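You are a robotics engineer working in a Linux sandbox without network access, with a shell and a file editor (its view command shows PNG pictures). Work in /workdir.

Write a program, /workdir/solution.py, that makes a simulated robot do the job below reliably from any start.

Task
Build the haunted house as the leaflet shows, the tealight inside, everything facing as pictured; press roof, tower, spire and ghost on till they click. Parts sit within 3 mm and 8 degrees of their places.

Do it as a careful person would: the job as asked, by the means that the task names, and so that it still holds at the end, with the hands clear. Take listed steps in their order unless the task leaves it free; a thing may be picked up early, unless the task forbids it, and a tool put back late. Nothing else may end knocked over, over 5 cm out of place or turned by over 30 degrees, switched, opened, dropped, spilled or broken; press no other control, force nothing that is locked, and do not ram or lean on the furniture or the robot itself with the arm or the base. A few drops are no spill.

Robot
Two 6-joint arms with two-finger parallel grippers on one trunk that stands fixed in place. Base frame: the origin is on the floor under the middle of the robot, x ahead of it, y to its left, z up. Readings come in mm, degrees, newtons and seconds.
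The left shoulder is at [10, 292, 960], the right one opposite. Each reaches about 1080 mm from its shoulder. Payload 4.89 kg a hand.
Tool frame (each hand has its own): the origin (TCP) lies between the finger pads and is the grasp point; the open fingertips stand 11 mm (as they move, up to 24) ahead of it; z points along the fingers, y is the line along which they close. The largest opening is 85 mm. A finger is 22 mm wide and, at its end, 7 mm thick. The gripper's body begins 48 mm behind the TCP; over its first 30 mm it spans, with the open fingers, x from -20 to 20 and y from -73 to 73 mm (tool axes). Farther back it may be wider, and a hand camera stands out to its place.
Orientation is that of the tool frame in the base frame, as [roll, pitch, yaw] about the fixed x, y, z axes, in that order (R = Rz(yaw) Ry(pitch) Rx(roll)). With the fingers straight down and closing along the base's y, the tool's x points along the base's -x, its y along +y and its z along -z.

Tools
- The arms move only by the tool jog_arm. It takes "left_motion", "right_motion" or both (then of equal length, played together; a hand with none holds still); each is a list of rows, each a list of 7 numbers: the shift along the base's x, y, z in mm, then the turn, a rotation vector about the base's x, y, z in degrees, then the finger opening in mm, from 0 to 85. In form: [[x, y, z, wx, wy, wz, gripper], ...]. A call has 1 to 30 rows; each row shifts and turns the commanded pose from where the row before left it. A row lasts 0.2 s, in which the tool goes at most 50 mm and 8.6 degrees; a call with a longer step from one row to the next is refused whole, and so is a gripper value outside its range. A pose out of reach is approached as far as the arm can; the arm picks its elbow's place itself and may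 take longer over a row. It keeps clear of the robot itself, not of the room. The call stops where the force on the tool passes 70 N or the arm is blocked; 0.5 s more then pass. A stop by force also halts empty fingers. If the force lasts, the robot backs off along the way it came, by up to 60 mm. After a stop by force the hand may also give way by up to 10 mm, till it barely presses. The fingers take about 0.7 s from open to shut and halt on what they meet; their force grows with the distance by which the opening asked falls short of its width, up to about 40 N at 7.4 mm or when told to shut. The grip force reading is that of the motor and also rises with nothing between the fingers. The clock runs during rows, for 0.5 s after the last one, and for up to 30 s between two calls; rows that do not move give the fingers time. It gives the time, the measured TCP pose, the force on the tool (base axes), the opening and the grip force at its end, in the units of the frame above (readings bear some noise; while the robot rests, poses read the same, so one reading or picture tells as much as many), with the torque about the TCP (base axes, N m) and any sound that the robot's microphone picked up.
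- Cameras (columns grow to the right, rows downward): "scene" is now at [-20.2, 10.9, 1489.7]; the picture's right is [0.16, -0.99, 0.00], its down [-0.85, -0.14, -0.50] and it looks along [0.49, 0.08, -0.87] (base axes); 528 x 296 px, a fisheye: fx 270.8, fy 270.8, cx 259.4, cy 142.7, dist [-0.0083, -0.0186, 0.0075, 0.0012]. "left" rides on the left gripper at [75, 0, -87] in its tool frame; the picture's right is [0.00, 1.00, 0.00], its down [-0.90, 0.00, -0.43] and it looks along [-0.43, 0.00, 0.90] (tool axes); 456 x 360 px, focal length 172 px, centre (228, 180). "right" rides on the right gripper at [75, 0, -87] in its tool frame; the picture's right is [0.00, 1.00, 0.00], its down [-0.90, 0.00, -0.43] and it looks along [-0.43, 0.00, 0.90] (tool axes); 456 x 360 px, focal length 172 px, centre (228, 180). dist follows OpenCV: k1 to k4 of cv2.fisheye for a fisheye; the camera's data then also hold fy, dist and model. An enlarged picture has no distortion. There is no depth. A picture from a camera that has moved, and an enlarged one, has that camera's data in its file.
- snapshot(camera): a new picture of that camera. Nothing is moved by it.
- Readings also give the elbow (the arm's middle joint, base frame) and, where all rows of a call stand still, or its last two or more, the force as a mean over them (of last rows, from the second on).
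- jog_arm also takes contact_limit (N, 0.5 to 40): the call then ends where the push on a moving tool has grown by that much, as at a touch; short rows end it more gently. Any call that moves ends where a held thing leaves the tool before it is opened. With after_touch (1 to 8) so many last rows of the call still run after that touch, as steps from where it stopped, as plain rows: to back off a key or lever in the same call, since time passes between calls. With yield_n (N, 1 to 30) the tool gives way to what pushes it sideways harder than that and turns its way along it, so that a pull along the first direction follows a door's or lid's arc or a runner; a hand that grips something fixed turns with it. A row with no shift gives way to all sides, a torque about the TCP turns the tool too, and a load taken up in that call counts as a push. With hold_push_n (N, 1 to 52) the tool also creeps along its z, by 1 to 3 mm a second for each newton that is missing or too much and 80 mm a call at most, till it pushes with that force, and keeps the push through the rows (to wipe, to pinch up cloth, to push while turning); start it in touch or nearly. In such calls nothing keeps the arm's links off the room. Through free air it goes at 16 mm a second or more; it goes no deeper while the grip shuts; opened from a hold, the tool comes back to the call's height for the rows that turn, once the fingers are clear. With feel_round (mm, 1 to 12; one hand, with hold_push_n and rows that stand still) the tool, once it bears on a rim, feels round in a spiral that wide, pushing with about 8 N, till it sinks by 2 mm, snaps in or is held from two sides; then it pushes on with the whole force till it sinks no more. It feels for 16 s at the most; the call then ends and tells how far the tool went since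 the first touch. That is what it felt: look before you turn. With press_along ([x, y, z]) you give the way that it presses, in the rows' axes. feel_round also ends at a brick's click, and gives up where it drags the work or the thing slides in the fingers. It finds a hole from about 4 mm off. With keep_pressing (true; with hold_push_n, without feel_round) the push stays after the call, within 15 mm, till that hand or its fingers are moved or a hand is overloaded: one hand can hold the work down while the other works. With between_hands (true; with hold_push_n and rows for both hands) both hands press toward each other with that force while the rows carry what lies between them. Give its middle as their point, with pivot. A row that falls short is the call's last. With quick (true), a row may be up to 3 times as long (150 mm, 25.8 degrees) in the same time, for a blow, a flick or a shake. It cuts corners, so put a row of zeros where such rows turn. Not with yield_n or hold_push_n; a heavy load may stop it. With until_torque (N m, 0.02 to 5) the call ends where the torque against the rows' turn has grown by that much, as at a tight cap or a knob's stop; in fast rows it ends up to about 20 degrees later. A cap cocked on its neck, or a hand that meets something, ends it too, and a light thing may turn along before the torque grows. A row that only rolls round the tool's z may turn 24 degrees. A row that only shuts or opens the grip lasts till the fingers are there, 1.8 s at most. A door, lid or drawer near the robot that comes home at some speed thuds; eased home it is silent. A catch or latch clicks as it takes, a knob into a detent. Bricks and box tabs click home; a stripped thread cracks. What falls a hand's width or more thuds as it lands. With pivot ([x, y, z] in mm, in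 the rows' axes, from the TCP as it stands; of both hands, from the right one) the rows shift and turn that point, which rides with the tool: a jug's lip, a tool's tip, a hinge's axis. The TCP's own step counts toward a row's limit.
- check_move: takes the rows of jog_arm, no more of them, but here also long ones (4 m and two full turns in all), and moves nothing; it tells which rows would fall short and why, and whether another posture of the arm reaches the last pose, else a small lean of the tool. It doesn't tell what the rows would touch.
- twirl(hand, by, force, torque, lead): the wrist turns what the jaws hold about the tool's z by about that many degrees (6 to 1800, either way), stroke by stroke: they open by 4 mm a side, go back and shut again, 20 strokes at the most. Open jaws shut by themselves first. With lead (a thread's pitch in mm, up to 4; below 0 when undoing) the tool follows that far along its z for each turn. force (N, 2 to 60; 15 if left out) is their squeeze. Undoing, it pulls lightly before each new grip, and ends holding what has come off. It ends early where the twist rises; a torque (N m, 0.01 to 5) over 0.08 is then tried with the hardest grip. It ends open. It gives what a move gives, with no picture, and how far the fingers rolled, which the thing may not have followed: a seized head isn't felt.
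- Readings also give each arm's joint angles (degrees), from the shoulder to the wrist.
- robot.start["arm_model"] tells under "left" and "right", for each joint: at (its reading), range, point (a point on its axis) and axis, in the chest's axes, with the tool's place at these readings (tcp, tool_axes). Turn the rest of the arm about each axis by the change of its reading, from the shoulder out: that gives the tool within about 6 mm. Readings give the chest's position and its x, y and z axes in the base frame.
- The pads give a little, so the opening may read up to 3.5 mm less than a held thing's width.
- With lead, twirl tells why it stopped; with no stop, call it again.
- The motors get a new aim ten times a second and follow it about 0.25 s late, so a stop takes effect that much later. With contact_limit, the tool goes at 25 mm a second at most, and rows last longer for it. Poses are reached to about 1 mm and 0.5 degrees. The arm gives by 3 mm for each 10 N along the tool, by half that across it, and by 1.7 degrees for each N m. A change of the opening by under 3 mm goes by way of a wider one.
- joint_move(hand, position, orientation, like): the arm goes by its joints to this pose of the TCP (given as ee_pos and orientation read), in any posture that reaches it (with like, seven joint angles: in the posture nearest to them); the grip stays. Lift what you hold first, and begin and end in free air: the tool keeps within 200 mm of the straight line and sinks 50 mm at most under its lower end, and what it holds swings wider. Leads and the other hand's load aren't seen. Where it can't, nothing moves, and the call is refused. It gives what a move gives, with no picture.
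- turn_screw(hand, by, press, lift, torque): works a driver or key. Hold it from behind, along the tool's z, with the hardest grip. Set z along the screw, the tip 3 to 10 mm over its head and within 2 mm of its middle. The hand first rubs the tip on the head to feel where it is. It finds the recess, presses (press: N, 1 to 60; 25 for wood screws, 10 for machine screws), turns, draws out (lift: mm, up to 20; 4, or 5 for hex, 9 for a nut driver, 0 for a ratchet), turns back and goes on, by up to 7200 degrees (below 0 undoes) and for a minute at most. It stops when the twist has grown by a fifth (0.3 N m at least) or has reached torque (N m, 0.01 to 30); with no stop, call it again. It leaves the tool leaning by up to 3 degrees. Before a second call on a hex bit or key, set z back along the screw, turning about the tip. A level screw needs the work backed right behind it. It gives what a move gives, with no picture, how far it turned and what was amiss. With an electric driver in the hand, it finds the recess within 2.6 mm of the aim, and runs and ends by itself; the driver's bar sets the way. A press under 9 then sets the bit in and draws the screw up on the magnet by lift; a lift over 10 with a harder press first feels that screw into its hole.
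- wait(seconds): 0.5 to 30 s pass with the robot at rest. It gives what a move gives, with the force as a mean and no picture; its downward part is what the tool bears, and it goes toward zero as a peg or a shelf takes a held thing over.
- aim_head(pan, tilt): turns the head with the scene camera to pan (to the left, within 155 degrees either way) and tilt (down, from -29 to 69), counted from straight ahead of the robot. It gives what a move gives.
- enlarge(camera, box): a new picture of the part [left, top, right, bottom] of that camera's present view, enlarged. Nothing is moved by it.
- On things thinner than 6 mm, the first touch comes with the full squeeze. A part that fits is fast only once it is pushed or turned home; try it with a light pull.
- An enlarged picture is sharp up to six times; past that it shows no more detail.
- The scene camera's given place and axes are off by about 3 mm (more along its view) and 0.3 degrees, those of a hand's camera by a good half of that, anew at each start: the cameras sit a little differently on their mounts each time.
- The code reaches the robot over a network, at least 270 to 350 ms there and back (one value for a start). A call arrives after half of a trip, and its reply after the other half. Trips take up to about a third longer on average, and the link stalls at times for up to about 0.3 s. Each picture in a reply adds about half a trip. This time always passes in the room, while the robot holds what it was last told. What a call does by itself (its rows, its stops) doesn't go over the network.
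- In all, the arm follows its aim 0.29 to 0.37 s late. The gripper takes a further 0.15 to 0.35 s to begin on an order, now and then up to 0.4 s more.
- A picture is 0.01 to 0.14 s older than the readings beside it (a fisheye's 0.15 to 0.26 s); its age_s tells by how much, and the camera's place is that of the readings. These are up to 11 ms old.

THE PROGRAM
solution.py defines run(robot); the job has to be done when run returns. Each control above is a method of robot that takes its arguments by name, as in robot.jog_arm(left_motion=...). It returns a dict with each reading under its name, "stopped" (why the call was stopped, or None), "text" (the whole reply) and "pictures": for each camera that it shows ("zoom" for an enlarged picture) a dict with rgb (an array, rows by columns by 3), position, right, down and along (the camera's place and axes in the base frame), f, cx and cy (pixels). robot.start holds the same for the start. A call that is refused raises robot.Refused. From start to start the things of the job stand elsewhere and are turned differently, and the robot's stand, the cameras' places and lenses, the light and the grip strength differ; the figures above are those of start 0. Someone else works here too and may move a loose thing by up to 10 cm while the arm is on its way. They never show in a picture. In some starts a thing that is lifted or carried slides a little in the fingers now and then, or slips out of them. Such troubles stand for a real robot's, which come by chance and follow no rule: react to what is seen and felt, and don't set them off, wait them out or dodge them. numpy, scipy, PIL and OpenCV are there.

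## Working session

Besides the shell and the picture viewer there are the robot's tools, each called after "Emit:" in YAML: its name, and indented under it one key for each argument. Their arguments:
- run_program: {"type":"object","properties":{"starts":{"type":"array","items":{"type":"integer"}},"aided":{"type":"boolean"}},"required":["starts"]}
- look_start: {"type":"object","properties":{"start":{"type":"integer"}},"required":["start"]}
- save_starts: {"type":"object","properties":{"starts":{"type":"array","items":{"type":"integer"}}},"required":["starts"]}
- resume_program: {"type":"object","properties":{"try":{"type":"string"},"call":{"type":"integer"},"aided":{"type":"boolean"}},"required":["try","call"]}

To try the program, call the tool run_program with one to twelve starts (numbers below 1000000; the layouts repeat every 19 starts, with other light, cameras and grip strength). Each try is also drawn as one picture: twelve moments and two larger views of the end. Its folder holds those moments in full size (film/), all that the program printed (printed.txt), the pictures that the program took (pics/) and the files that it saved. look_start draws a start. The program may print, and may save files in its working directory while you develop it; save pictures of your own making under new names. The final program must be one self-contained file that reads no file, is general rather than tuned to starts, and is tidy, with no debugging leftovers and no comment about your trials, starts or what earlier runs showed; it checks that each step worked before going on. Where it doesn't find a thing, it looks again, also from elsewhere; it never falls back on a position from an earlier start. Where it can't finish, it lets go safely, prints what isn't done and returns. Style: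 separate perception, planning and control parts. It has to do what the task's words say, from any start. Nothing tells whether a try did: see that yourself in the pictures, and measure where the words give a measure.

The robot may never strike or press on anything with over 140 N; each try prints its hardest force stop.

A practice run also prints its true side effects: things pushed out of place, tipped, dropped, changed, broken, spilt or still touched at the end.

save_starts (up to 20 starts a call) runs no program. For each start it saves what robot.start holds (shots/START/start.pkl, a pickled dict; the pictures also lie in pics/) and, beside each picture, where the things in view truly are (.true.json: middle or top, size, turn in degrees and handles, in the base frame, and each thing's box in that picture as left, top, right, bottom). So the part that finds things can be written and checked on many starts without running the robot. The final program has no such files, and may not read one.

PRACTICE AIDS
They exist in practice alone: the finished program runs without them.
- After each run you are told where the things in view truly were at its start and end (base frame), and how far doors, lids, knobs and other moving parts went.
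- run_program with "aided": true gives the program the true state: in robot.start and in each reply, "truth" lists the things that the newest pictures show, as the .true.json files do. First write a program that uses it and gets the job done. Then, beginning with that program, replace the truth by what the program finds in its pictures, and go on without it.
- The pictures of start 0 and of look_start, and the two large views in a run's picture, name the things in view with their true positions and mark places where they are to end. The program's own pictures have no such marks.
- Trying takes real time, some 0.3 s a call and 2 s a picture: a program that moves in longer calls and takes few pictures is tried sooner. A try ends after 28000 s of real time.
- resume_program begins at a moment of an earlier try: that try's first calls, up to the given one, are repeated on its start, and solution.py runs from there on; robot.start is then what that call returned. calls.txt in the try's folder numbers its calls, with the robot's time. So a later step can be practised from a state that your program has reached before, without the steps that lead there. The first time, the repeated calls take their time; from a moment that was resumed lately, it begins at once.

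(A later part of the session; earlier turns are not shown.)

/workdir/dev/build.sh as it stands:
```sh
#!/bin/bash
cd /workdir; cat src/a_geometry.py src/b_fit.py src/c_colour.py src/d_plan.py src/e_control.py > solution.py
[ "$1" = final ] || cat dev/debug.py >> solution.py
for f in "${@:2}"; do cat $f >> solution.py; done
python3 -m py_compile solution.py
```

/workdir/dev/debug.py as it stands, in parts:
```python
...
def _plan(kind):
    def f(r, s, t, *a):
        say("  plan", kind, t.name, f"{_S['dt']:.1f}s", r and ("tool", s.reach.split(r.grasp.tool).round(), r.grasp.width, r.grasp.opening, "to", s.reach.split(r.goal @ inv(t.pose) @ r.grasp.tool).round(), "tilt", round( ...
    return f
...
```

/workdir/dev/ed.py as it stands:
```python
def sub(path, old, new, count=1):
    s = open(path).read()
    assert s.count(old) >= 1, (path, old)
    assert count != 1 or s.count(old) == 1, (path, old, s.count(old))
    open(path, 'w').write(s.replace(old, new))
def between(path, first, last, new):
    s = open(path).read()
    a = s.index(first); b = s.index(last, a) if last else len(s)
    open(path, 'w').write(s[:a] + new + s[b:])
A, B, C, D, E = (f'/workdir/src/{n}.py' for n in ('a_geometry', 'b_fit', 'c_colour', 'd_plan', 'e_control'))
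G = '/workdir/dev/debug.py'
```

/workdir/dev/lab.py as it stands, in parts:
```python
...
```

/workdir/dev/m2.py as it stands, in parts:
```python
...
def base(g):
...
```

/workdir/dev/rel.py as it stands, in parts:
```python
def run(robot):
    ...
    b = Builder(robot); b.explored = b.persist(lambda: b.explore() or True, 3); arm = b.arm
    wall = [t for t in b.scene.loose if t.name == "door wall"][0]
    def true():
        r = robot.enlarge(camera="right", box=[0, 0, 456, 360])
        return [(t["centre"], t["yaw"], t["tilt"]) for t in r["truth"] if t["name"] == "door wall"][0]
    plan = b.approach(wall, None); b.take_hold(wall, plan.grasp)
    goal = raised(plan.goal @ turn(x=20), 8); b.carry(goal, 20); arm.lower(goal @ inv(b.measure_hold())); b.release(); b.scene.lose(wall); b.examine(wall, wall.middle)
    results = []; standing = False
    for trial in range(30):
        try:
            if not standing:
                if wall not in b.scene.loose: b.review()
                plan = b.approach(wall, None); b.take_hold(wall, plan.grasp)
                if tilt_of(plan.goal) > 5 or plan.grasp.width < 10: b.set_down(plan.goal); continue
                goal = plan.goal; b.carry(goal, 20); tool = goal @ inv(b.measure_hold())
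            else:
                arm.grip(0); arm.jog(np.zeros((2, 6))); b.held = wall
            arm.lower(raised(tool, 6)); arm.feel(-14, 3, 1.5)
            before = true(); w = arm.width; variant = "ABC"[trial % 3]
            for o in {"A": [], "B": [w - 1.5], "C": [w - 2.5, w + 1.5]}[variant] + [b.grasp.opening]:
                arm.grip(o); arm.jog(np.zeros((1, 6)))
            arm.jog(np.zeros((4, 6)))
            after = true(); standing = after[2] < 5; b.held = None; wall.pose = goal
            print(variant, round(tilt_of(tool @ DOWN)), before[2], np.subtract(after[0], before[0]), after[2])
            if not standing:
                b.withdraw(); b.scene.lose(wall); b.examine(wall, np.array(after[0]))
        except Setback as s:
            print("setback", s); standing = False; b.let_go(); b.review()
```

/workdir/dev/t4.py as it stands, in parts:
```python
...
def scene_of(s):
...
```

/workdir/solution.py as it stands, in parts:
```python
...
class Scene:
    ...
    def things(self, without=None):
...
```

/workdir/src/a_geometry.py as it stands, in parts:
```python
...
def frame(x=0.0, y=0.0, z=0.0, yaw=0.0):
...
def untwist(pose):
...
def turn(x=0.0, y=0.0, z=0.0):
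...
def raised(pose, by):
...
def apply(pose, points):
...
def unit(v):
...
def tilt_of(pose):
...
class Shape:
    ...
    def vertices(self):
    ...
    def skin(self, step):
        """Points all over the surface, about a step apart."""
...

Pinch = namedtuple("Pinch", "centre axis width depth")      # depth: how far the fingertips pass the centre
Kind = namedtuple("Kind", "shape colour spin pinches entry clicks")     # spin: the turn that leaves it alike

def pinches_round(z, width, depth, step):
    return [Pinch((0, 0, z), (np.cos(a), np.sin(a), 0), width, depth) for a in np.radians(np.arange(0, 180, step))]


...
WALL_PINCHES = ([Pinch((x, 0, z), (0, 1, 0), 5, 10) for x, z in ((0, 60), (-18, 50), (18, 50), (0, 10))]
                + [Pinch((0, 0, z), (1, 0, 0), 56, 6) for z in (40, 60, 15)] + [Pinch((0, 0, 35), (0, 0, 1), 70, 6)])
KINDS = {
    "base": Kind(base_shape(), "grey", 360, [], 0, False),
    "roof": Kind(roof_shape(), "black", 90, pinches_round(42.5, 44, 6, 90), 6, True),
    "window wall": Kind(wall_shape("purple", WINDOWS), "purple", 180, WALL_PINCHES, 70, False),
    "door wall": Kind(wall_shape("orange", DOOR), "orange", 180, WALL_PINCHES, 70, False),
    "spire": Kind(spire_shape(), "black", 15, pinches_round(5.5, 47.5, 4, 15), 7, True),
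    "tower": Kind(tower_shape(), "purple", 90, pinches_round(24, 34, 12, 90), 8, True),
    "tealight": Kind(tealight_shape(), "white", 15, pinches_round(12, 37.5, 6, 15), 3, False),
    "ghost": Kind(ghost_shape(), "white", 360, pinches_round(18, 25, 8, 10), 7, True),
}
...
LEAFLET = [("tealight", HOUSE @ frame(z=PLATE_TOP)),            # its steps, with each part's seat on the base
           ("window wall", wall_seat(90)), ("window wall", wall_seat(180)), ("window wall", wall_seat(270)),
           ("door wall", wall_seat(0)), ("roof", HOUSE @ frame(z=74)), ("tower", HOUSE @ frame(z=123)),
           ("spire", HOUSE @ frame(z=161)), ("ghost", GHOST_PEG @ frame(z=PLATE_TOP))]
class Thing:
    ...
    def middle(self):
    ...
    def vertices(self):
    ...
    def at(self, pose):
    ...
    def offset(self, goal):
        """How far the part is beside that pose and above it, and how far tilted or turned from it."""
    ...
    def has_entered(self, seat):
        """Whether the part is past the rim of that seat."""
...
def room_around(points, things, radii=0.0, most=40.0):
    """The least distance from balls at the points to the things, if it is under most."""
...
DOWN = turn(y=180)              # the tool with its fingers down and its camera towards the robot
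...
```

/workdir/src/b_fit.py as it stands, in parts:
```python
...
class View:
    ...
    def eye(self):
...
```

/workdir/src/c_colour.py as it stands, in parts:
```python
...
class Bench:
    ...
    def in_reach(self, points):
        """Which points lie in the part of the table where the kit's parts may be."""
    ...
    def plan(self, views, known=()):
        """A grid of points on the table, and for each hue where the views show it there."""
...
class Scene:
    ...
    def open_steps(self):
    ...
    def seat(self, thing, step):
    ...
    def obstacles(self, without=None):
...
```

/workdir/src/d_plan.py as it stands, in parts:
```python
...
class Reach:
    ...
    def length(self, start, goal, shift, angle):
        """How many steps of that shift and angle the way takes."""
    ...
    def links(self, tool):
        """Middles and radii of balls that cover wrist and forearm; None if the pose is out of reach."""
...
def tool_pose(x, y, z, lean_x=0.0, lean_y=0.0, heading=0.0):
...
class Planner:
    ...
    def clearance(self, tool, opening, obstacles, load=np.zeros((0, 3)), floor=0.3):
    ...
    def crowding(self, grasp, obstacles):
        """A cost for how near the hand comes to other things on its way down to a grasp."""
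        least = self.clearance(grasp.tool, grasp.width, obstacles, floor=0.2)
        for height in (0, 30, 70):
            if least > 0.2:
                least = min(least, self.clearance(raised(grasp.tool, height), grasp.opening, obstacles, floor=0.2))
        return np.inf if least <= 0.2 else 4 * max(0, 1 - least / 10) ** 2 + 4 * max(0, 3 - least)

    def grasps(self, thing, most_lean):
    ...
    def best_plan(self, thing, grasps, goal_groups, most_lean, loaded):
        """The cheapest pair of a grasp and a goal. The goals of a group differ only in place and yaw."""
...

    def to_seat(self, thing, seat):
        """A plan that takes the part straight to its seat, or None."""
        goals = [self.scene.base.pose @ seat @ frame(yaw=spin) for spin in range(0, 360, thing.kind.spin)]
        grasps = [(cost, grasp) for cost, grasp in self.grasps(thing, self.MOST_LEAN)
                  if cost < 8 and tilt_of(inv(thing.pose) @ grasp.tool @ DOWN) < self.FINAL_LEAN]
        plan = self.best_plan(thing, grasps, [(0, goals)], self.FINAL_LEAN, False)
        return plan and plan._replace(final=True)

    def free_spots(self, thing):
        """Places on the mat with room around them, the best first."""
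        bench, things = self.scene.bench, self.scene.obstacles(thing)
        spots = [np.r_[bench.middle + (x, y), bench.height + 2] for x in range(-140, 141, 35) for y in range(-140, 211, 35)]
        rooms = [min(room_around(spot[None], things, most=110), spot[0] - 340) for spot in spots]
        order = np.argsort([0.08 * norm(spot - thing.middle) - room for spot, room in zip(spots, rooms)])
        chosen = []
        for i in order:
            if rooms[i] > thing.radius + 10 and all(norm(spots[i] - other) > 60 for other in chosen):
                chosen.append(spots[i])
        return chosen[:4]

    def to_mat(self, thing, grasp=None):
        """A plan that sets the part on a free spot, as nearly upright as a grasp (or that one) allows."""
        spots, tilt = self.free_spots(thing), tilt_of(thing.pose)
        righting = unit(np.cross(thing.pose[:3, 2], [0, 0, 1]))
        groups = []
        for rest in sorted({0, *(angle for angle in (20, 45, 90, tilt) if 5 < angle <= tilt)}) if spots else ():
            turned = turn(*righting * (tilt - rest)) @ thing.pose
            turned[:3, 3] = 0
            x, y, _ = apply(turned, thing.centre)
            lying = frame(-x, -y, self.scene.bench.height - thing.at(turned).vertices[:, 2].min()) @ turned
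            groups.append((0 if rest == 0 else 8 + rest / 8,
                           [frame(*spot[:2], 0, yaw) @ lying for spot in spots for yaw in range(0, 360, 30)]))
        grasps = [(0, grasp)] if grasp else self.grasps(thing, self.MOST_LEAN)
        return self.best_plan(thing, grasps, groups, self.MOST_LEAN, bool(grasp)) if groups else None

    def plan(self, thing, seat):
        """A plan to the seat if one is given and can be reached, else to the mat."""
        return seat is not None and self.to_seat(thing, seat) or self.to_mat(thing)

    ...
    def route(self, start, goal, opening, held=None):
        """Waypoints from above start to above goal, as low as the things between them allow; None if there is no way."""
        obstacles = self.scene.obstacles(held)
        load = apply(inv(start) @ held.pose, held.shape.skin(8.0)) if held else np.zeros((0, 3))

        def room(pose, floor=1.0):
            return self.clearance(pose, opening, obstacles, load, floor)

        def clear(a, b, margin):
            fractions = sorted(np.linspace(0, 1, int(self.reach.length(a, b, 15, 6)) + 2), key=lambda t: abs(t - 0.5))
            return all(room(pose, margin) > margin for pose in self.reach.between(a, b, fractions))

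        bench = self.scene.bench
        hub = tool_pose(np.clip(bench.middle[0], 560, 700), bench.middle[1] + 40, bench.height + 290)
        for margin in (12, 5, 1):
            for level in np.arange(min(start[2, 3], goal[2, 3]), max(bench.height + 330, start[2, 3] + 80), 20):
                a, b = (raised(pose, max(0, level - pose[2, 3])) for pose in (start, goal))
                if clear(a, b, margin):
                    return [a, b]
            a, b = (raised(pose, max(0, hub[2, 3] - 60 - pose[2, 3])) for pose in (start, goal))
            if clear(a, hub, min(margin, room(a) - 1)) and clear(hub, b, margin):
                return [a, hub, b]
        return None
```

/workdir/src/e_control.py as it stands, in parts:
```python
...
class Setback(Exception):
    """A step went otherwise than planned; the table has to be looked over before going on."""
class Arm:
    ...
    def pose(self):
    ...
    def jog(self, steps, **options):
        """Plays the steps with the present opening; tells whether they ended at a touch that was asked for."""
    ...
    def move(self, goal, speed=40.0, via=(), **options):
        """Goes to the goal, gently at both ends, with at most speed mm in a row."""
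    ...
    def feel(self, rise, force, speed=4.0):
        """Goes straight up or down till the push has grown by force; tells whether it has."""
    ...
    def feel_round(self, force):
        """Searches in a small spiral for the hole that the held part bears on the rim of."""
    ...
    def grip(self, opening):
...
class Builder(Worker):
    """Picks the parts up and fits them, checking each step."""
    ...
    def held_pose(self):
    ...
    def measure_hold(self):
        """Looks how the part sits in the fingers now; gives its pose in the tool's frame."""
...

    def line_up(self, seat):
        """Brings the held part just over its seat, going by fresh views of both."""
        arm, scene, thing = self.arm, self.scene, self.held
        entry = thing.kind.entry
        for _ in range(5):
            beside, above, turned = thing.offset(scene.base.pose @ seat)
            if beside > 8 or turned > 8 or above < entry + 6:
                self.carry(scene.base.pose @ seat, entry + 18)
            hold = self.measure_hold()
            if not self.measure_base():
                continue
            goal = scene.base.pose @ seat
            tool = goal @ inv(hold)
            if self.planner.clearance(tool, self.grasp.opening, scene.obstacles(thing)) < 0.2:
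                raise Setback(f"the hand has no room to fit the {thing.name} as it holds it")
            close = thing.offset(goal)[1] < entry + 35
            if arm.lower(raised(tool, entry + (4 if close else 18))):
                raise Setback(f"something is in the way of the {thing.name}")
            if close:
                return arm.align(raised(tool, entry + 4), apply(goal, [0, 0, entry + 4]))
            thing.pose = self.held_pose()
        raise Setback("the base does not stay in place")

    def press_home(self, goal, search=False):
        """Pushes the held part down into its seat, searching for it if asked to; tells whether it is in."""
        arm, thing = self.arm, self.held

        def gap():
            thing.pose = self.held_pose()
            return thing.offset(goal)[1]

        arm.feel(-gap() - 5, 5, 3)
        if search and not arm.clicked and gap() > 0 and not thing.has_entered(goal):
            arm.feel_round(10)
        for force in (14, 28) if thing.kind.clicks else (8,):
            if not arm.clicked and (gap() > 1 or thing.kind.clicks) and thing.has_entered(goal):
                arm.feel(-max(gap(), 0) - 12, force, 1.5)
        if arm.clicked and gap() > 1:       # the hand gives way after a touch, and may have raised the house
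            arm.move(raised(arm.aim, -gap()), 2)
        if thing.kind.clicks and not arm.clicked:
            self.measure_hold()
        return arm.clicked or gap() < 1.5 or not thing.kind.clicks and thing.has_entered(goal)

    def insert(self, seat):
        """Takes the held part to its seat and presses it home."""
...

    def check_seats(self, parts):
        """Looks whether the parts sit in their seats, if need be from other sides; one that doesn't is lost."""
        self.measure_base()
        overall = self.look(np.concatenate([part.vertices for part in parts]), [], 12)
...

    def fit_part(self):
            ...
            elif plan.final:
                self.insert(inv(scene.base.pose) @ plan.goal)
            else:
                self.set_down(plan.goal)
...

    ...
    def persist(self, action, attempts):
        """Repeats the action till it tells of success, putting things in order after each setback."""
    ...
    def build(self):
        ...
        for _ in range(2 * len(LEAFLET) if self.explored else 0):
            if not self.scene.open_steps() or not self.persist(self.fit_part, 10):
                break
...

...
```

```bash
cd /workdir && cat > /tmp/edit.py <<'EOF'
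import sys; sys.path.insert(0,'/workdir/dev')
from ed import *
between(A, 'Pinch = namedtuple', 'def pinches_round', '''# depth: how far the fingertips pass the centre.
Pinch = namedtuple("Pinch", "centre axis width depth")
# spin: the turn that leaves it alike; entry: how far it sinks into its seat; rights: the tilt it drops back from.
Kind = namedtuple("Kind", "shape colour spin pinches entry clicks rights")


''')
for a, b in (('360, [], 0, False)', 0), ('6, 90), 6, True)', 40), ('WINDOWS), "purple", 180, WALL_PINCHES, 70, False)', 0),
             ('DOOR), "orange", 180, WALL_PINCHES, 70, False)', 0), ('4, 15), 7, True)', 35), ('12, 90), 8, True)', 25),
             ('6, 15), 3, False)', 40), ('8, 10), 7, True)', 15)):
    sub(A, a, a[:-1] + f', {b})')
between(D, "    def to_mat(", "        grasps = [(0, grasp)] if grasp", '''    def to_mat(self, thing, grasp=None):
        """A plan that sets the part on a free spot, as nearly upright as a grasp (or that one) allows.

        A part that has to stay lying gets its top towards the robot, where the hand has room to right it.
        """
        spots, tilt, rights = self.free_spots(thing), tilt_of(thing.pose), thing.kind.rights
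        righting = unit(np.cross(thing.pose[:3, 2], [0, 0, 1]))
        groups = []
        for rest in sorted({0, *(angle for angle in (rights, 90, tilt) if 5 < angle <= tilt)}) if spots else ():
            turned = turn(*righting * (tilt - rest)) @ thing.pose
            turned[:3, 3] = 0
            x, y, _ = apply(turned, thing.centre)
            lying = frame(-x, -y, self.scene.bench.height - thing.at(turned).vertices[:, 2].min()) @ turned
            goals = [frame(*spot[:2], 0, yaw) @ lying for spot in spots for yaw in range(0, 360, 30)]
            if rights < rest < 170:
                goals = [goal for goal in goals if unit(goal[:2, 2])[0] < -0.7]
            groups.append((0 if rest == 0 else 8 + rest / 8 + 10 * (rest > rights), goals))
''')
EOF
python3 /tmp/edit.py; cd dev; cat > t13.py <<'EOF'
from t4 import *
COM={'tealight':10,'roof':20,'tower':19,'spire':13,'ghost':17,'window wall':35,'door wall':35}
def settle(th,pose):
    """drop onto the table: tip over hull facets till stable"""
    V=th.shape.vertices(); com=np.array([0,0,COM[th.name]]); H=ConvexHull(V)
    d=pose[:3,:3].T@[0,0,-1.]
    for _ in range(4000):
        v=V[np.argmax(V@d)]-com; g=v-(v@d)*d; d=unit(d-0.004*unit(g))
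    n=H.equations[np.argmax(H.equations[:,:3]@d),:3]
    w=pose[:3,:3]@n; ax=np.cross(w,[0,0,-1]); ang=np.degrees(np.arccos(np.clip(-w[2],-1,1)))
    c=apply(pose,com); P=frame(*c)@turn(*unit(ax)*ang)@frame(*-c)@pose
    return raised(P,740-th.at(P).vertices[:,2].min())
if __name__=='__main__':
  for seed in range(int(sys.argv[1]),int(sys.argv[2])):
    rng=np.random.default_rng(seed); s=seed%19; sc,pl=scene_of(s); step=[0,1,3,4,5,6,7,8,2][seed%9]
    for i in range(step+1):
        th=max((t for t in sc.loose if t.name==LEAFLET[i][0]),key=lambda t:t.middle[0])
        if i<step: sc.seat(th,i)
    a,b=th.middle,apply(sc.base.pose@LEAFLET[step][1],[0,0,0])
    while True:
        P=np.eye(4); P[:3,:3]=Rotation.random(random_state=rng).as_matrix(); P[:3,3]=a+rng.random()*(b-a)+rng.normal(0,35,3)
        th.pose=settle(th,P)
        if tilt_of(th.pose)>20 and room_around(apply(th.pose,th.shape.skin(8)),sc.obstacles(th))>0.5 and sc.bench.in_reach(th.middle): break
    room=room_around(apply(th.pose,th.shape.skin(8)),sc.obstacles(th))
    o=f'{seed} L{s} {th.name} tilt {tilt_of(th.pose):.0f} at {(th.middle[:2]-sc.bench.middle).round()} room {room:.0f}:'; t0=time.time()
    for k in range(5):
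        p=pl.plan(th,LEAFLET[step][1] if th.name!='ghost' or tilt_of(th.pose)<5 else None)
        if not p: o+=' FAIL'; break
        if p.final: o+=' ok'; break
        T2=p.goal@inv(th.pose)@p.grasp.tool
        o+=f' ({tilt_of(p.grasp.tool@DOWN):.0f}>{tilt_of(T2@DOWN):.0f} rest {tilt_of(p.goal):.0f}'
        old=th.pose; th.pose=raised(old,6)
        o+=')' if pl.route(raised(p.grasp.tool,6),raised(T2,20),p.grasp.width,th) else ' NOROUTE)'
        th.pose=settle(th,p.goal)
    else: o+=' LOOP'
    print(o,f'{time.time()-t0:.0f}s',flush=True)
EOF
export OMP_NUM_THREADS=1 OPENBLAS_NUM_THREADS=1; (timeout 560 python3 t13.py 0 27 > /tmp/a.txt 2>&1 &  timeout 560 python3 t13.py 27 54 > /tmp/b.txt 2>&1; wait); cat /tmp/a.txt /tmp/b.txt
```

```text
0 L0 tealight tilt 90 at [-98. 176.] room 26: (55>35 rest 0) ok 8s
1 L1 window wall tilt 90 at [ 84. -10.] room 15: (30>60 rest 0) ok 3s
2 L2 window wall tilt 90 at [-82. 112.] room 4: (55>35 rest 0) ok 8s
3 L3 door wall tilt 90 at [-92. 115.] room 8: (30>60 rest 0) ok 2s
4 L4 roof tilt 121 at [  52. -126.] room 40: (20>61 rest 40) ok 3s
5 L5 tower tilt 153 at [ -52. -139.] room 40: (65>63 rest 25) ok 5s
6 L6 spire tilt 112 at [-118. -148.] room 36: (33>49 rest 35) ok 6s
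7 L7 ghost tilt 94 at [ -28. -227.] room 40: (28>60 rest 15) ok 7s
8 L8 window wall tilt 90 at [139.  66.] room 26: (30>60 rest 0) ok 1s
9 L9 tealight tilt 90 at [ -39. -205.] room 26: (56>35 rest 0) ok 4s
10 L10 window wall tilt 90 at [-55.  10.] room 8: (38>52 rest 0) ok 9s
11 L11 window wall tilt 90 at [-103.   75.] room 22: (38>52 rest 0) ok 2s
12 L12 door wall tilt 90 at [-69. 256.] room 12: (0>0 rest 90) (45>45 rest 0) ok 3s
13 L13 roof tilt 156 at [  45. -140.] room 9: FAIL 4s
14 L14 tower tilt 90 at [  91. -101.] room 20: (20>45 rest 25) ok 3s
15 L15 spire tilt 112 at [-160.  146.] room 40: (65>47 rest 0) ok 14s
16 L16 ghost tilt 94 at [ 33. -71.] room 25: (39>56 rest 0) ok 10s
17 L17 window wall tilt 90 at [45. 76.] room 6: (10>10 rest 90) (30>60 rest 0) ok 5s
18 L18 tealight tilt 138 at [87. -3.] room 36: (45>53 rest 40) ok 14s
19 L0 window wall tilt 90 at [178. 149.] room 2: (0>0 rest 90) (45>45 rest 0) ok 4s
20 L1 window wall tilt 90 at [-15. 249.] room 3: (0>0 rest 90) (38>52 rest 0) ok 9s
21 L2 door wall tilt 90 at [ 15. 116.] room 1: (0>0 rest 90) (0>0 rest 90) (45>45 rest 0) ok 11s
22 L3 roof tilt 72 at [   9. -153.] room 4: (20>52 rest 40) ok 4s
23 L4 tower tilt 90 at [ -72. -134.] room 40: (38>52 rest 0) ok 6s
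24 L5 spire tilt 112 at [ 11. -84.] room 15: (45>32 rest 35) ok 11s
25 L6 ghost tilt 94 at [-151.  -49.] room 39: (55>39 rest 0) ok 7s
26 L7 window wall tilt 90 at [58. 62.] room 4: (0>0 rest 90) (30>60 rest 0) ok 2s
27 L8 tealight tilt 90 at [-133. -209.] room 40: (0>50 rest 40) ok 9s
28 L9 window wall tilt 90 at [175. 158.] room 3: (0>0 rest 90) (45>45 rest 0) ok 4s
29 L10 window wall tilt 90 at [-32. 279.] room 2: (0>0 rest 90) (45>45 rest 0) ok 2s
30 L11 door wall tilt 90 at [-92. 153.] room 3: (38>52 rest 0) ok 1s
31 L12 roof tilt 121 at [ 61. -28.] room 6: FAIL 5s
32 L13 tower tilt 90 at [  47. -142.] room 29: (10>55 rest 25) ok 6s
33 L14 spire tilt 112 at [  -6. -140.] room 6: (28>38 rest 90) (65>47 rest 0) ok 27s
34 L15 ghost tilt 94 at [164.  25.] room 36: (20>59 rest 15 NOROUTE) ok 7s
35 L16 window wall tilt 90 at [17. 89.] room 7: (0>0 rest 90) (30>60 rest 0) ok 2s
36 L17 tealight tilt 138 at [32. 29.] room 1: (28>28 rest 138) (45>53 rest 40) ok 19s
37 L18 window wall tilt 90 at [78. 43.] room 28: (38>52 rest 0) ok 2s
38 L0 window wall tilt 90 at [-103.  141.] room 10: (0>0 rest 90) (45>45 rest 0) ok 3s
39 L1 door wall tilt 90 at [-110.  200.] room 20: (45>45 rest 0) ok 2s
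40 L2 roof tilt 156 at [ -48. -233.] room 40: FAIL 2s
41 L3 tower tilt 90 at [-106.  135.] room 37: (38>52 rest 0) ok 6s
42 L4 spire tilt 112 at [-134. -242.] room 40: (34>65 rest 35) ok 6s
43 L5 ghost tilt 94 at [ 55. -86.] room 9: (45>49 rest 0) ok 8s
44 L6 window wall tilt 90 at [160. 106.] room 9: (0>0 rest 90) (38>52 rest 0) ok 3s
45 L7 tealight tilt 90 at [  63. -146.] room 25: (0>50 rest 40) ok 7s
46 L8 window wall tilt 90 at [57. 79.] room 5: (38>52 rest 0) ok 2s
47 L9 window wall tilt 180 at [51. 93.] room 1: (0>0 rest 180) (30>54 rest 97) (38>52 rest 0) ok 17s
48 L10 door wall tilt 90 at [-66. 136.] room 8: (30>60 rest 0) ok 10s
49 L11 roof tilt 121 at [ -57. -106.] room 6: (30>51 rest 40) ok 5s
50 L12 tower tilt 90 at [ -36. -139.] room 40: (38>52 rest 0) ok 6s
51 L13 spire tilt 112 at [-107.   56.] room 40: (55>57 rest 0) ok 10s
52 L14 ghost tilt 94 at [-174.    4.] room 40: (45>49 rest 0) ok 12s
53 L15 window wall tilt 90 at [ -52. -114.] room 5: (0>0 rest 90) (30>60 rest 0) ok 4s
```

```bash
cd /workdir/dev && sed "s/        o+=')' if pl.route/        print(pl.reach.split(p.grasp.tool).round(),pl.reach.split(T2).round(),[round(pl.clearance(raised(T2,h),25,sc.obstacles(th))) if np.isfinite(pl.clearance(raised(T2,h),25,sc.obstacles(th))) else None for h in range(0,300,30)],[pl.clearance(raised(p.grasp.tool,h),25,sc.obstacles(th)).round() for h in range(0,300,30)],[np.round(pl.clearance(raised(q,200),25,sc.obstacles(th))) for q in pl.reach.between(p.grasp.tool,T2,np.linspace(0,1,11))])\n        o+=')' if pl.route/" t13.py > /tmp/t13b.py && PYTHONPATH=. python3 /tmp/t13b.py 34 35 | sed 's/np.float64//g'
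```

```text
Traceback (most recent call last):
  File "/tmp/t13b.py", line 1, in <module>
    from t4 import *
  File "/workdir/dev/t4.py", line 1, in <module>
    from lab import *
  File "/workdir/dev/lab.py", line 1, in <module>
    import sys,json,glob,pickle,re,numpy as np,cv2
ModuleNotFoundError: No module named 'cv2'
```

```bash
cd /workdir/dev && cp /tmp/t13b.py t13b.py && python3 t13b.py 34 35 | sed 's/np.float64//g'
```

```text
Traceback (most recent call last):
  File "/workdir/dev/t13b.py", line 33, in <module>
    print(pl.reach.split(p.grasp.tool).round(),pl.reach.split(T2).round(),[round(pl.clearance(raised(T2,h),25,sc.obstacles(th))) if np.isfinite(pl.clearance(raised(T2,h),25,sc.obstacles(th))) else None for h in range(0,300,30)],[pl.clearance(raised(p.grasp.tool,h),25,sc.obstacles(th)).round() for h in range(0,300,30)],[np.round(pl.clearance(raised(q,200),25,sc.obstacles(th))) for q in pl.reach.between(p.grasp.tool,T2,np.linspace(0,1,11))])
                                                                                                                                                                                                                                     ^^^^^^^^^^^^^^^^^^^^^^^^^^^^^^^^^^^^^^^^^^^^^^^^^^^^^^^^^^^^^^
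AttributeError: 'float' object has no attribute 'round'
```

```bash
cd /workdir/dev && sed -i 's/\[pl.clearance(raised(p.grasp.tool,h),25,sc.obstacles(th)).round()/[np.round(pl.clearance(raised(p.grasp.tool,h),25,sc.obstacles(th)))/' t13b.py && python3 t13b.py 34 35 | sed 's/np.float64//g'
```

```text
[ 845. -221.  767.  -12.   16.   37.] [ 521. -225.  776.   35.  -47.   37.] [33, 39, 40, 40, 40, 40, 40, 40, 40, 40] [(-inf), (38.0), (40.0), (40.0), (-inf), (-inf), (-inf), (-inf), (-inf), (-inf)] [(-inf), (40.0), (40.0), (40.0), (40.0), (28.0), (19.0), (39.0), (40.0), (40.0), (40.0)]
34 L15 ghost tilt 94 at [164.  25.] room 36: (20>59 rest 15 NOROUTE) ok 7s
```

```bash
cd /workdir && cat > /tmp/edit.py <<'EOF'
import sys; sys.path.insert(0,'/workdir/dev')
from ed import *
between(D, "        bench = self.scene.bench\n        hub = ", None, '''        def towards_hub(pose, margin):
            ways = [raised(pose, rise) for rise in range(0, 280, 40)]
            margin = min(margin, max(map(room, ways)) - 1)
            return next((way for way in ways if clear(way, hub, margin)), None)

        bench = self.scene.bench
        hub = tool_pose(np.clip(bench.middle[0], 560, 700), bench.middle[1] + 40, bench.height + 290)
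        for margin in (12, 5, 1):
            for level in np.arange(min(start[2, 3], goal[2, 3]), max(bench.height + 330, start[2, 3] + 80), 20):
                a, b = (raised(pose, max(0, level - pose[2, 3])) for pose in (start, goal))
                if clear(a, b, margin):
                    return [a, b]
            a, b = towards_hub(start, margin), towards_hub(goal, margin)
            if a is not None and b is not None:
                return [a, hub, b]
        return None
''')
sub(D, '''        return np.inf if least <= 0.2 else 4 * max(0, 1 - least / 10) ** 2 + 4 * max(0, 3 - least)
''', '''        stretched = self.reach.links(raised(grasp.tool, 170)) is None
        return np.inf if least <= 0.2 else 4 * max(0, 1 - least / 10) ** 2 + 4 * max(0, 3 - least) + 5 * stretched
''')
R='/workdir/dev/rel.py'
between(R, '            for o in {"A"', '            arm.jog(np.zeros((4, 6)))', '''            ramp = {"A": [], "B": np.arange(w - 8, w + 3, 0.4), "C": np.arange(w - 9, w + 6, 3.1)}[variant]
            if len(ramp): robot.jog_arm(right_motion=[[0, 0, 0, 0, 0, 0, float(o)] for o in ramp])
            arm.grip(b.grasp.opening)
''')
sub(R, "range(30)", "range(27)")
EOF
python3 /tmp/edit.py; cd dev; python3 t13.py 34 35; python3 t10.py | awk '{print $NF}' | tr '\n' ' '; cd ..; dev/build.sh dev dev/rel.py
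```

```text
34 L15 ghost tilt 94 at [164.  25.] room 36: (22>59 rest 15) ok 10s
2 2 2 2 3 2 2 2 2 2 2 2 2 2 2 2 3 2 2 2 2 2 2 3 2 2 2 3 2 2 2 3 2 2 2 3 2 2 -14.198262247226353 
```

Emit:
run_program:
  starts: [0]
  aided: true

```text
start 0: the program ran to its end; ended at 1695 s after 664 calls; force stops 0; side effects: none; picture: runs/020_start0/film.png
truly, at the start (base frame, mm): house base middle [837.0, -216.0, 780.0], turned -1.0 degrees; door wall middle [689.0, -88.0, 778.0], turned -90.0 degrees; window wall middle [734.0, -88.0, 778.0], turned -90.0 degrees; window wall middle [779.0, -88.0, 778.0], turned -90.0 degrees; window wall middle [824.0, -88.0, 778.0], turned -90.0 degrees; battery tealight middle [588.0, -78.0, 757.0], turned 43.0 degrees; house roof middle [654.0, -205.0, 768.0], turned 57.0 degrees; house tower middle [677.0, -343.0, 762.0], turned -53.0 degrees; tower spire middle [611.0, -398.0, 770.0], turned 178.0 degrees; yard ghost middle [547.0, -154.0, 761.0], turned -19.0 degrees; grinning pumpkin middle [636.0, 72.0, 755.0], turned -76.0 degrees; toy candle middle [738.0, 102.0, 770.0], turned -90.0 degrees; top hat middle [631.0, 157.0, 753.0], turned -90.0 degrees; picket fence middle [781.0, 64.0, 766.0], turned -90.0 degrees; picket fence middle [781.0, 140.0, 766.0], turned -90.0 degrees; grave cross middle [836.0, 64.0, 779.0], turned -90.0 degrees
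truly, at the end (base frame, mm): house base middle [837.0, -216.0, 780.0], turned -1.0 degrees; door wall middle [609.0, -294.0, 744.0], turned -105.0 degrees; window wall middle [734.0, -88.0, 778.0], turned -90.0 degrees; window wall middle [779.0, -88.0, 778.0], turned -90.0 degrees; window wall middle [824.0, -88.0, 778.0], turned -90.0 degrees; battery tealight middle [588.0, -78.0, 757.0], turned 43.0 degrees; house roof middle [656.0, -202.0, 768.0], turned 57.0 degrees; house tower middle [677.0, -343.0, 762.0], turned -53.0 degrees; tower spire middle [611.0, -398.0, 770.0], turned 178.0 degrees; yard ghost middle [547.0, -154.0, 761.0], turned -19.0 degrees; raven middle [610.0, 234.0, 757.0], turned -102.0 degrees; grinning pumpkin middle [636.0, 72.0, 755.0], turned -76.0 degrees; leaflet middle [1061.0, -275.0, 873.0], turned -90.0 degrees; picket fence middle [781.0, 64.0, 766.0], turned -90.0 degrees; grave cross middle [836.0, 64.0, 779.0], turned -90.0 degrees; toy candle middle [738.0, 102.0, 770.0], turned -90.0 degrees
A 58 2 [1. 0. 0.] 0
B 58 0 [0. 0. 0.] 0
C 58 0 [0. 1. 0.] 0
A 58 0 [0. 0. 0.] 0
B 58 0 [0. 0. 0.] 0
C 58 0 [0. 0. 0.] 0
A 58 0 [-37.   1. -31.] 90
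B 45 0 [-32. -19. -31.] 90
C 45 0 [-32. -19. -31.] 90
A 45 0 [ 25.   9. -31.] 90
B 59 0 [0. 1. 0.] 0
C 59 0 [ 37.  -8. -31.] 90
A 63 3 [-31.   4. -31.] 90
B 45 1 [ 29.  -1. -31.] 90
C 60 0 [0. 0. 0.] 0
A 60 0 [ 35. -10. -31.] 90
C 44 1 [ 21.  22. -31.] 90
A 51 0 [0. 0. 0.] 0
B 51 0 [ 33.  -8. -31.] 90
B 59 1 [ 36. -10. -31.] 90
C 60 0 [-1.  0.  0.] 0
A 60 0 [ 0. -1.  0.] 0
B 60 0 [ 35.  -8. -31.] 90
C 60 0 [ 30.  -8. -31.] 90
```

```bash
cd /workdir && cat > /tmp/edit.py <<'EOF'
import sys; sys.path.insert(0,'/workdir/dev')
from ed import *
between(D, "    def to_seat(", "    def free_spots(", '''    def to_seat(self, thing, seat):
        """A plan that takes the part straight to its seat, or None.

        A wall that has to be held aslant is let go part of the way down its slots.
        """
        goals = [self.scene.base.pose @ seat @ frame(yaw=spin) for spin in range(0, 360, thing.kind.spin)]
        grasps = self.grasps(thing, self.MOST_LEAN)
        straight = [(cost, grasp) for cost, grasp in grasps
                    if cost < 8 and tilt_of(inv(thing.pose) @ grasp.tool @ DOWN) < self.FINAL_LEAN]
        plan = self.best_plan(thing, straight, [(0, goals)], self.FINAL_LEAN, False)
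        if plan is None and "wall" in thing.name:
            groups = [(short / 10, [raised(goal, short) for goal in goals]) for short in (25, 35, 45)]
            plan = self.best_plan(thing, grasps, groups, self.MOST_LEAN, False)
        return plan and plan._replace(final=True)

''')
sub(E, '''    def line_up(self, seat):
''', '''    def line_up(self, seat, short):
''')
sub(E, "if self.planner.clearance(tool, self.grasp.opening, scene.obstacles(thing)) < 0.2:", "if self.planner.clearance(raised(tool, short), self.grasp.opening, scene.obstacles(thing)) < 0.2:")
between(E, "    def press_home(", "    def check_seats(", '''    def press_home(self, goal, short=0.0, search=False):
        """Pushes the held part down into its seat, or to that far short of it; tells whether it is in."""
        arm, thing = self.arm, self.held

        def gap():
            thing.pose = self.held_pose()
            return thing.offset(goal)[1] - short

        arm.feel(-gap() - (0 if short else 5), 5, 3)
        if search and not arm.clicked and gap() > 0 and not thing.has_entered(goal):
            arm.feel_round(10)
        for force in (14, 28) if thing.kind.clicks else (8,):
            if not arm.clicked and (gap() > 1 or thing.kind.clicks) and thing.has_entered(goal):
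                arm.feel(-max(gap(), 0) - (0 if short else 12), force, 1.5)
        if arm.clicked and gap() > 1:       # the hand gives way after a touch, and may have raised the house
            arm.move(raised(arm.aim, -gap()), 2)
        if thing.kind.clicks and not arm.clicked:
            self.measure_hold()
        return arm.clicked or gap() < 1.5 or not thing.kind.clicks and thing.has_entered(goal)

    def insert(self, seat, short):
        """Takes the held part to its seat and presses it home, or to that far short of it."""
        arm, scene, thing = self.arm, self.scene, self.held
        for attempt in range(5):
            self.line_up(seat, short)
            goal = scene.base.pose @ seat
            if self.press_home(goal, short, search=attempt > 0 or thing.kind.clicks):
                return
            arm.move(raised(arm.aim, thing.kind.entry + 18 - thing.offset(goal)[1]), 6)
            arm.aim, thing.pose = arm.pose, self.held_pose()
        raise Setback(f"the {thing.name} does not go into its seat")

''')
sub(E, '''                self.insert(inv(scene.base.pose) @ plan.goal)
''', '''                short = round(plan.goal[2, 3] - goal[2, 3])
                self.insert(inv(scene.base.pose) @ raised(plan.goal, -short), short)
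''')
sub(E, "self.persist(self.fit_part, 10)", "self.persist(self.fit_part, 14)")
sub(G, '"tilt", round(tilt_of(r.goal))', '"tilt", round(tilt_of(r.goal)), "z", round(r.goal[2, 3])')
sub('/workdir/dev/t13.py', "if p.final: o+=' ok'; break", "if p.final: o+=f' ok {tilt_of(p.grasp.tool@DOWN):.0f}>{tilt_of(p.goal@inv(th.pose)@p.grasp.tool@DOWN):.0f} z{p.goal[2,3]:.0f}'; break")
sub('/workdir/dev/t13.py', "step=[0,1,3,4,5,6,7,8,2][seed%9]", "ST=eval(sys.argv[3]) if len(sys.argv)>3 else [0,1,3,4,5,6,7,8,2]; step=ST[seed%len(ST)]")
EOF
python3 /tmp/edit.py; cat > dev/sab.py <<'EOF'

# ---- development only: drops each part once, somewhere on its way ----
_dropped = set(); _carry = Builder.carry
def _sab(self, goal, height):
    step = self.scene.open_steps()[0]
    if step not in _dropped and step in SAB:
        _dropped.add(step); arm = self.arm
        rng = np.random.default_rng(int(abs(goal[0, 3] * 100)) + step)
        self.held.pose = self.held_pose()
        route = self.planner.route(arm.aim, raised(goal, height) @ inv(self.held.pose) @ arm.pose, arm.width, self.held)
        arm.move(route[0], 25); f = rng.uniform(0.2, 0.85)
        poses = arm.reach.between(route[0], route[1], np.linspace(0, 1, int(arm.reach.length(route[0], route[1], 25, 7)) + 3))
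        n = max(2, int(f * len(poses))); poses = poses[:n + 1]
        rows = [[*(b[:3, 3] - a[:3, 3]), *untwist(b @ inv(a))[3:], 0.0] for a, b in zip(poses, poses[1:])][:30]
        for row in rows[-3:]: row[6] = min(85.0, self.grasp.width + 12.0)
        arm.reading = self.robot.jog_arm(right_motion=[[float(x) for x in r] for r in rows]); arm.aim = arm.pose; arm.grip(0)
        raise Setback(f"TEST drop {self.held.name} at {f:.2f}")
    _carry(self, goal, height)
Builder.carry = _sab
SAB = range(9)
EOF
cd dev; export OMP_NUM_THREADS=1 OPENBLAS_NUM_THREADS=1; (timeout 560 python3 t13.py 100 120 1,2,3,4 > /tmp/a.txt 2>&1 &  timeout 560 python3 t13.py 120 140 1,2,3,4 > /tmp/b.txt 2>&1; wait); cat /tmp/a.txt /tmp/b.txt | sed 's/ wall tilt//; s/.*room//' | paste - - ; cd ..; dev/build.sh dev dev/sab.py
```

```text
 8: (0>0 rest 90) (30>60 rest 0) ok 0>0 z750 5s	 22: (0>0 rest 90) ok 45>45 z785 4s
 8: (0>0 rest 90) (0>0 rest 90) ok 55>35 z775 20s	 10: ok 30>60 z785 2s
 13: ok 30>60 z785 2s	 7: (0>0 rest 90) ok 65>25 z775 4s
 12: (0>0 rest 90) ok 45>45 z785 4s	 10: ok 45>45 z785 1s
 2: (10>10 rest 90) (0>0 rest 90) ok 45>45 z785 5s	 4: ok 30>60 z785 1s
 5: (0>0 rest 90) ok 45>45 z785 4s	 16: ok 30>60 z785 2s
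 1: (0>0 rest 90) ok 65>25 z775 4s	 9: (0>0 rest 90) ok 30>60 z785 3s
 1: (0>0 rest 90) (0>0 rest 90) ok 38>52 z785 4s	 3: ok 45>45 z785 1s
 13: (0>0 rest 90) (45>45 rest 0) ok 0>0 z750 4s	 15: (0>0 rest 180) (10>48 rest 122) ok 45>45 z785 21s
 8: ok 45>45 z785 2s	 1: ok 45>45 z785 2s
 1: (10>10 rest 90) ok 65>25 z775 4s	 18: (0>0 rest 90) (30>60 rest 0) ok 0>0 z750 5s
 12: (0>0 rest 90) (0>0 rest 90) (0>0 rest 90) (0>0 rest 90) (0>0 rest 90) LOOP 9s	 14: ok 45>45 z785 2s
 11: (0>0 rest 90) ok 65>25 z775 12s	 11: (0>0 rest 90) ok 65>25 z775 4s
 5: (0>0 rest 90) (30>60 rest 0) ok 0>0 z750 3s	 12: (0>0 rest 90) ok 38>52 z775 15s
 2: (0>0 rest 90) ok 45>45 z785 3s	 6: (0>0 rest 90) ok 45>45 z785 3s
 18: ok 38>52 z795 2s	 7: (30>60 rest 0) ok 0>0 z750 4s
 22: ok 45>45 z785 2s	 2: (0>0 rest 90) (0>0 rest 90) ok 30>60 z785 6s
 4: ok 45>45 z785 2s	 10: (0>0 rest 180) (10>17 rest 153) (0>0 rest 180) (10>24 rest 146) (0>0 rest 180) LOOP 16s
 4: (0>0 rest 90) (0>0 rest 90) (0>0 rest 90) (0>0 rest 90) (0>0 rest 90) LOOP 9s	 9: (0>0 rest 90) ok 55>35 z775 4s
 21: (0>0 rest 180) (0>1 rest 179) (0>0 rest 180) (0>3 rest 177) (0>0 rest 180) LOOP 6s	 9: ok 45>45 z785 1s
```

```bash
cd /workdir && tail -3 solution.py && grep LOOP /tmp/a.txt /tmp/b.txt | cut -c1-90; cd dev; sed -e "s/        th.pose=settle(th,p.goal)/        th.pose=settle(th,p.goal); o+=f' @{th.middle[:2].round()} top {th.pose[:2,2].round(1)} room {room_around(th.middle[None],sc.obstacles(th),most=200):.0f}'/" t13.py > t13b.py; python3 t13b.py 111 112 1,2,3,4; python3 t13b.py 118 119 1,2,3,4; python3 - <<'EOF'
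from t4 import *
for s in (111%19,118%19):
    sc,pl=scene_of(s); print(s,sc.bench.middle,[(t.name,t.middle[:2].round().tolist()) for t in sc.things()])
EOF
```

```text
    _carry(self, goal, height)
Builder.carry = _sab
SAB = range(9)
/tmp/b.txt:122 L8 window wall tilt 90 at [26. 86.] room 12: (0>0 rest 90) (0>0 rest 90) (0
/tmp/b.txt:135 L2 door wall tilt 180 at [-63. 115.] room 10: (0>0 rest 180) (10>17 rest 15
/tmp/b.txt:136 L3 window wall tilt 90 at [121.  78.] room 4: (0>0 rest 90) (0>0 rest 90) (
/tmp/b.txt:138 L5 window wall tilt 180 at [ 33. 101.] room 21: (0>0 rest 180) (0>1 rest 17
111 L16 door wall tilt 90 at [80. 67.] room 16: ok 30>60 z785 2s
118 L4 window wall tilt 90 at [-99.  29.] room 8: ok 45>45 z785 2s
16 [ 571. -352.] [('base', [704.0, -425.0]), ('rack', [606.0, -188.0]), ('door wall', [538.0, -188.0]), ('window wall', [583.0, -188.0]), ('window wall', [628.0, -188.0]), ('window wall', [673.0, -188.0]), ('tealight', [608.0, -276.0]), ('roof', [563.0, -567.0]), ('tower', [493.0, -367.0]), ('spire', [414.0, -607.0]), ('ghost', [512.0, -427.0])]
4 [ 721. -352.] [('base', [735.0, -320.0]), ('rack', [756.0, -188.0]), ('door wall', [688.0, -188.0]), ('window wall', [733.0, -188.0]), ('window wall', [778.0, -188.0]), ('window wall', [823.0, -188.0]), ('tealight', [610.0, -175.0]), ('roof', [776.0, -534.0]), ('tower', [592.0, -493.0]), ('spire', [643.0, -597.0]), ('ghost', [931.0, -334.0])]
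```

```bash
cd /workdir && ls && ls dev src && wc -l src/*.py && cat dev/build.sh && ls runs | tail -8
```

```text
__pycache__
dev
old
pics
runs
shots
solution.py
src
start0
dev:
build.sh
cases.py
col.py
col2.py
debug.py
ed.py
head.py
lab.py
lg.py
m1.py
m2.py
m3.py
m4.py
m5.py
mech.py
mont.py
r1.py
rel.py
sab.py
t1.py
t10.py
t11.py
t12.py
t13.py
t13b.py
t2.py
t3.py
t4.py
t5.py
t6.py
t7.py
t8.py
t9.py
util.py
vis.py

src:
a_geometry.py
b_fit.py
c_colour.py
d_plan.py
e_control.py
  426 src/a_geometry.py
  156 src/b_fit.py
  375 src/c_colour.py
  274 src/d_plan.py
  539 src/e_control.py
 1770 total
#!/bin/bash
cd /workdir; cat src/a_geometry.py src/b_fit.py src/c_colour.py src/d_plan.py src/e_control.py > solution.py
[ "$1" = final ] || cat dev/debug.py >> solution.py
for f in "${@:2}"; do cat $f >> solution.py; done
python3 -m py_compile solution.py
017_start4
017_start5
017_start6
017_start7
017_start8
018_start5
019_start0
020_start0
```

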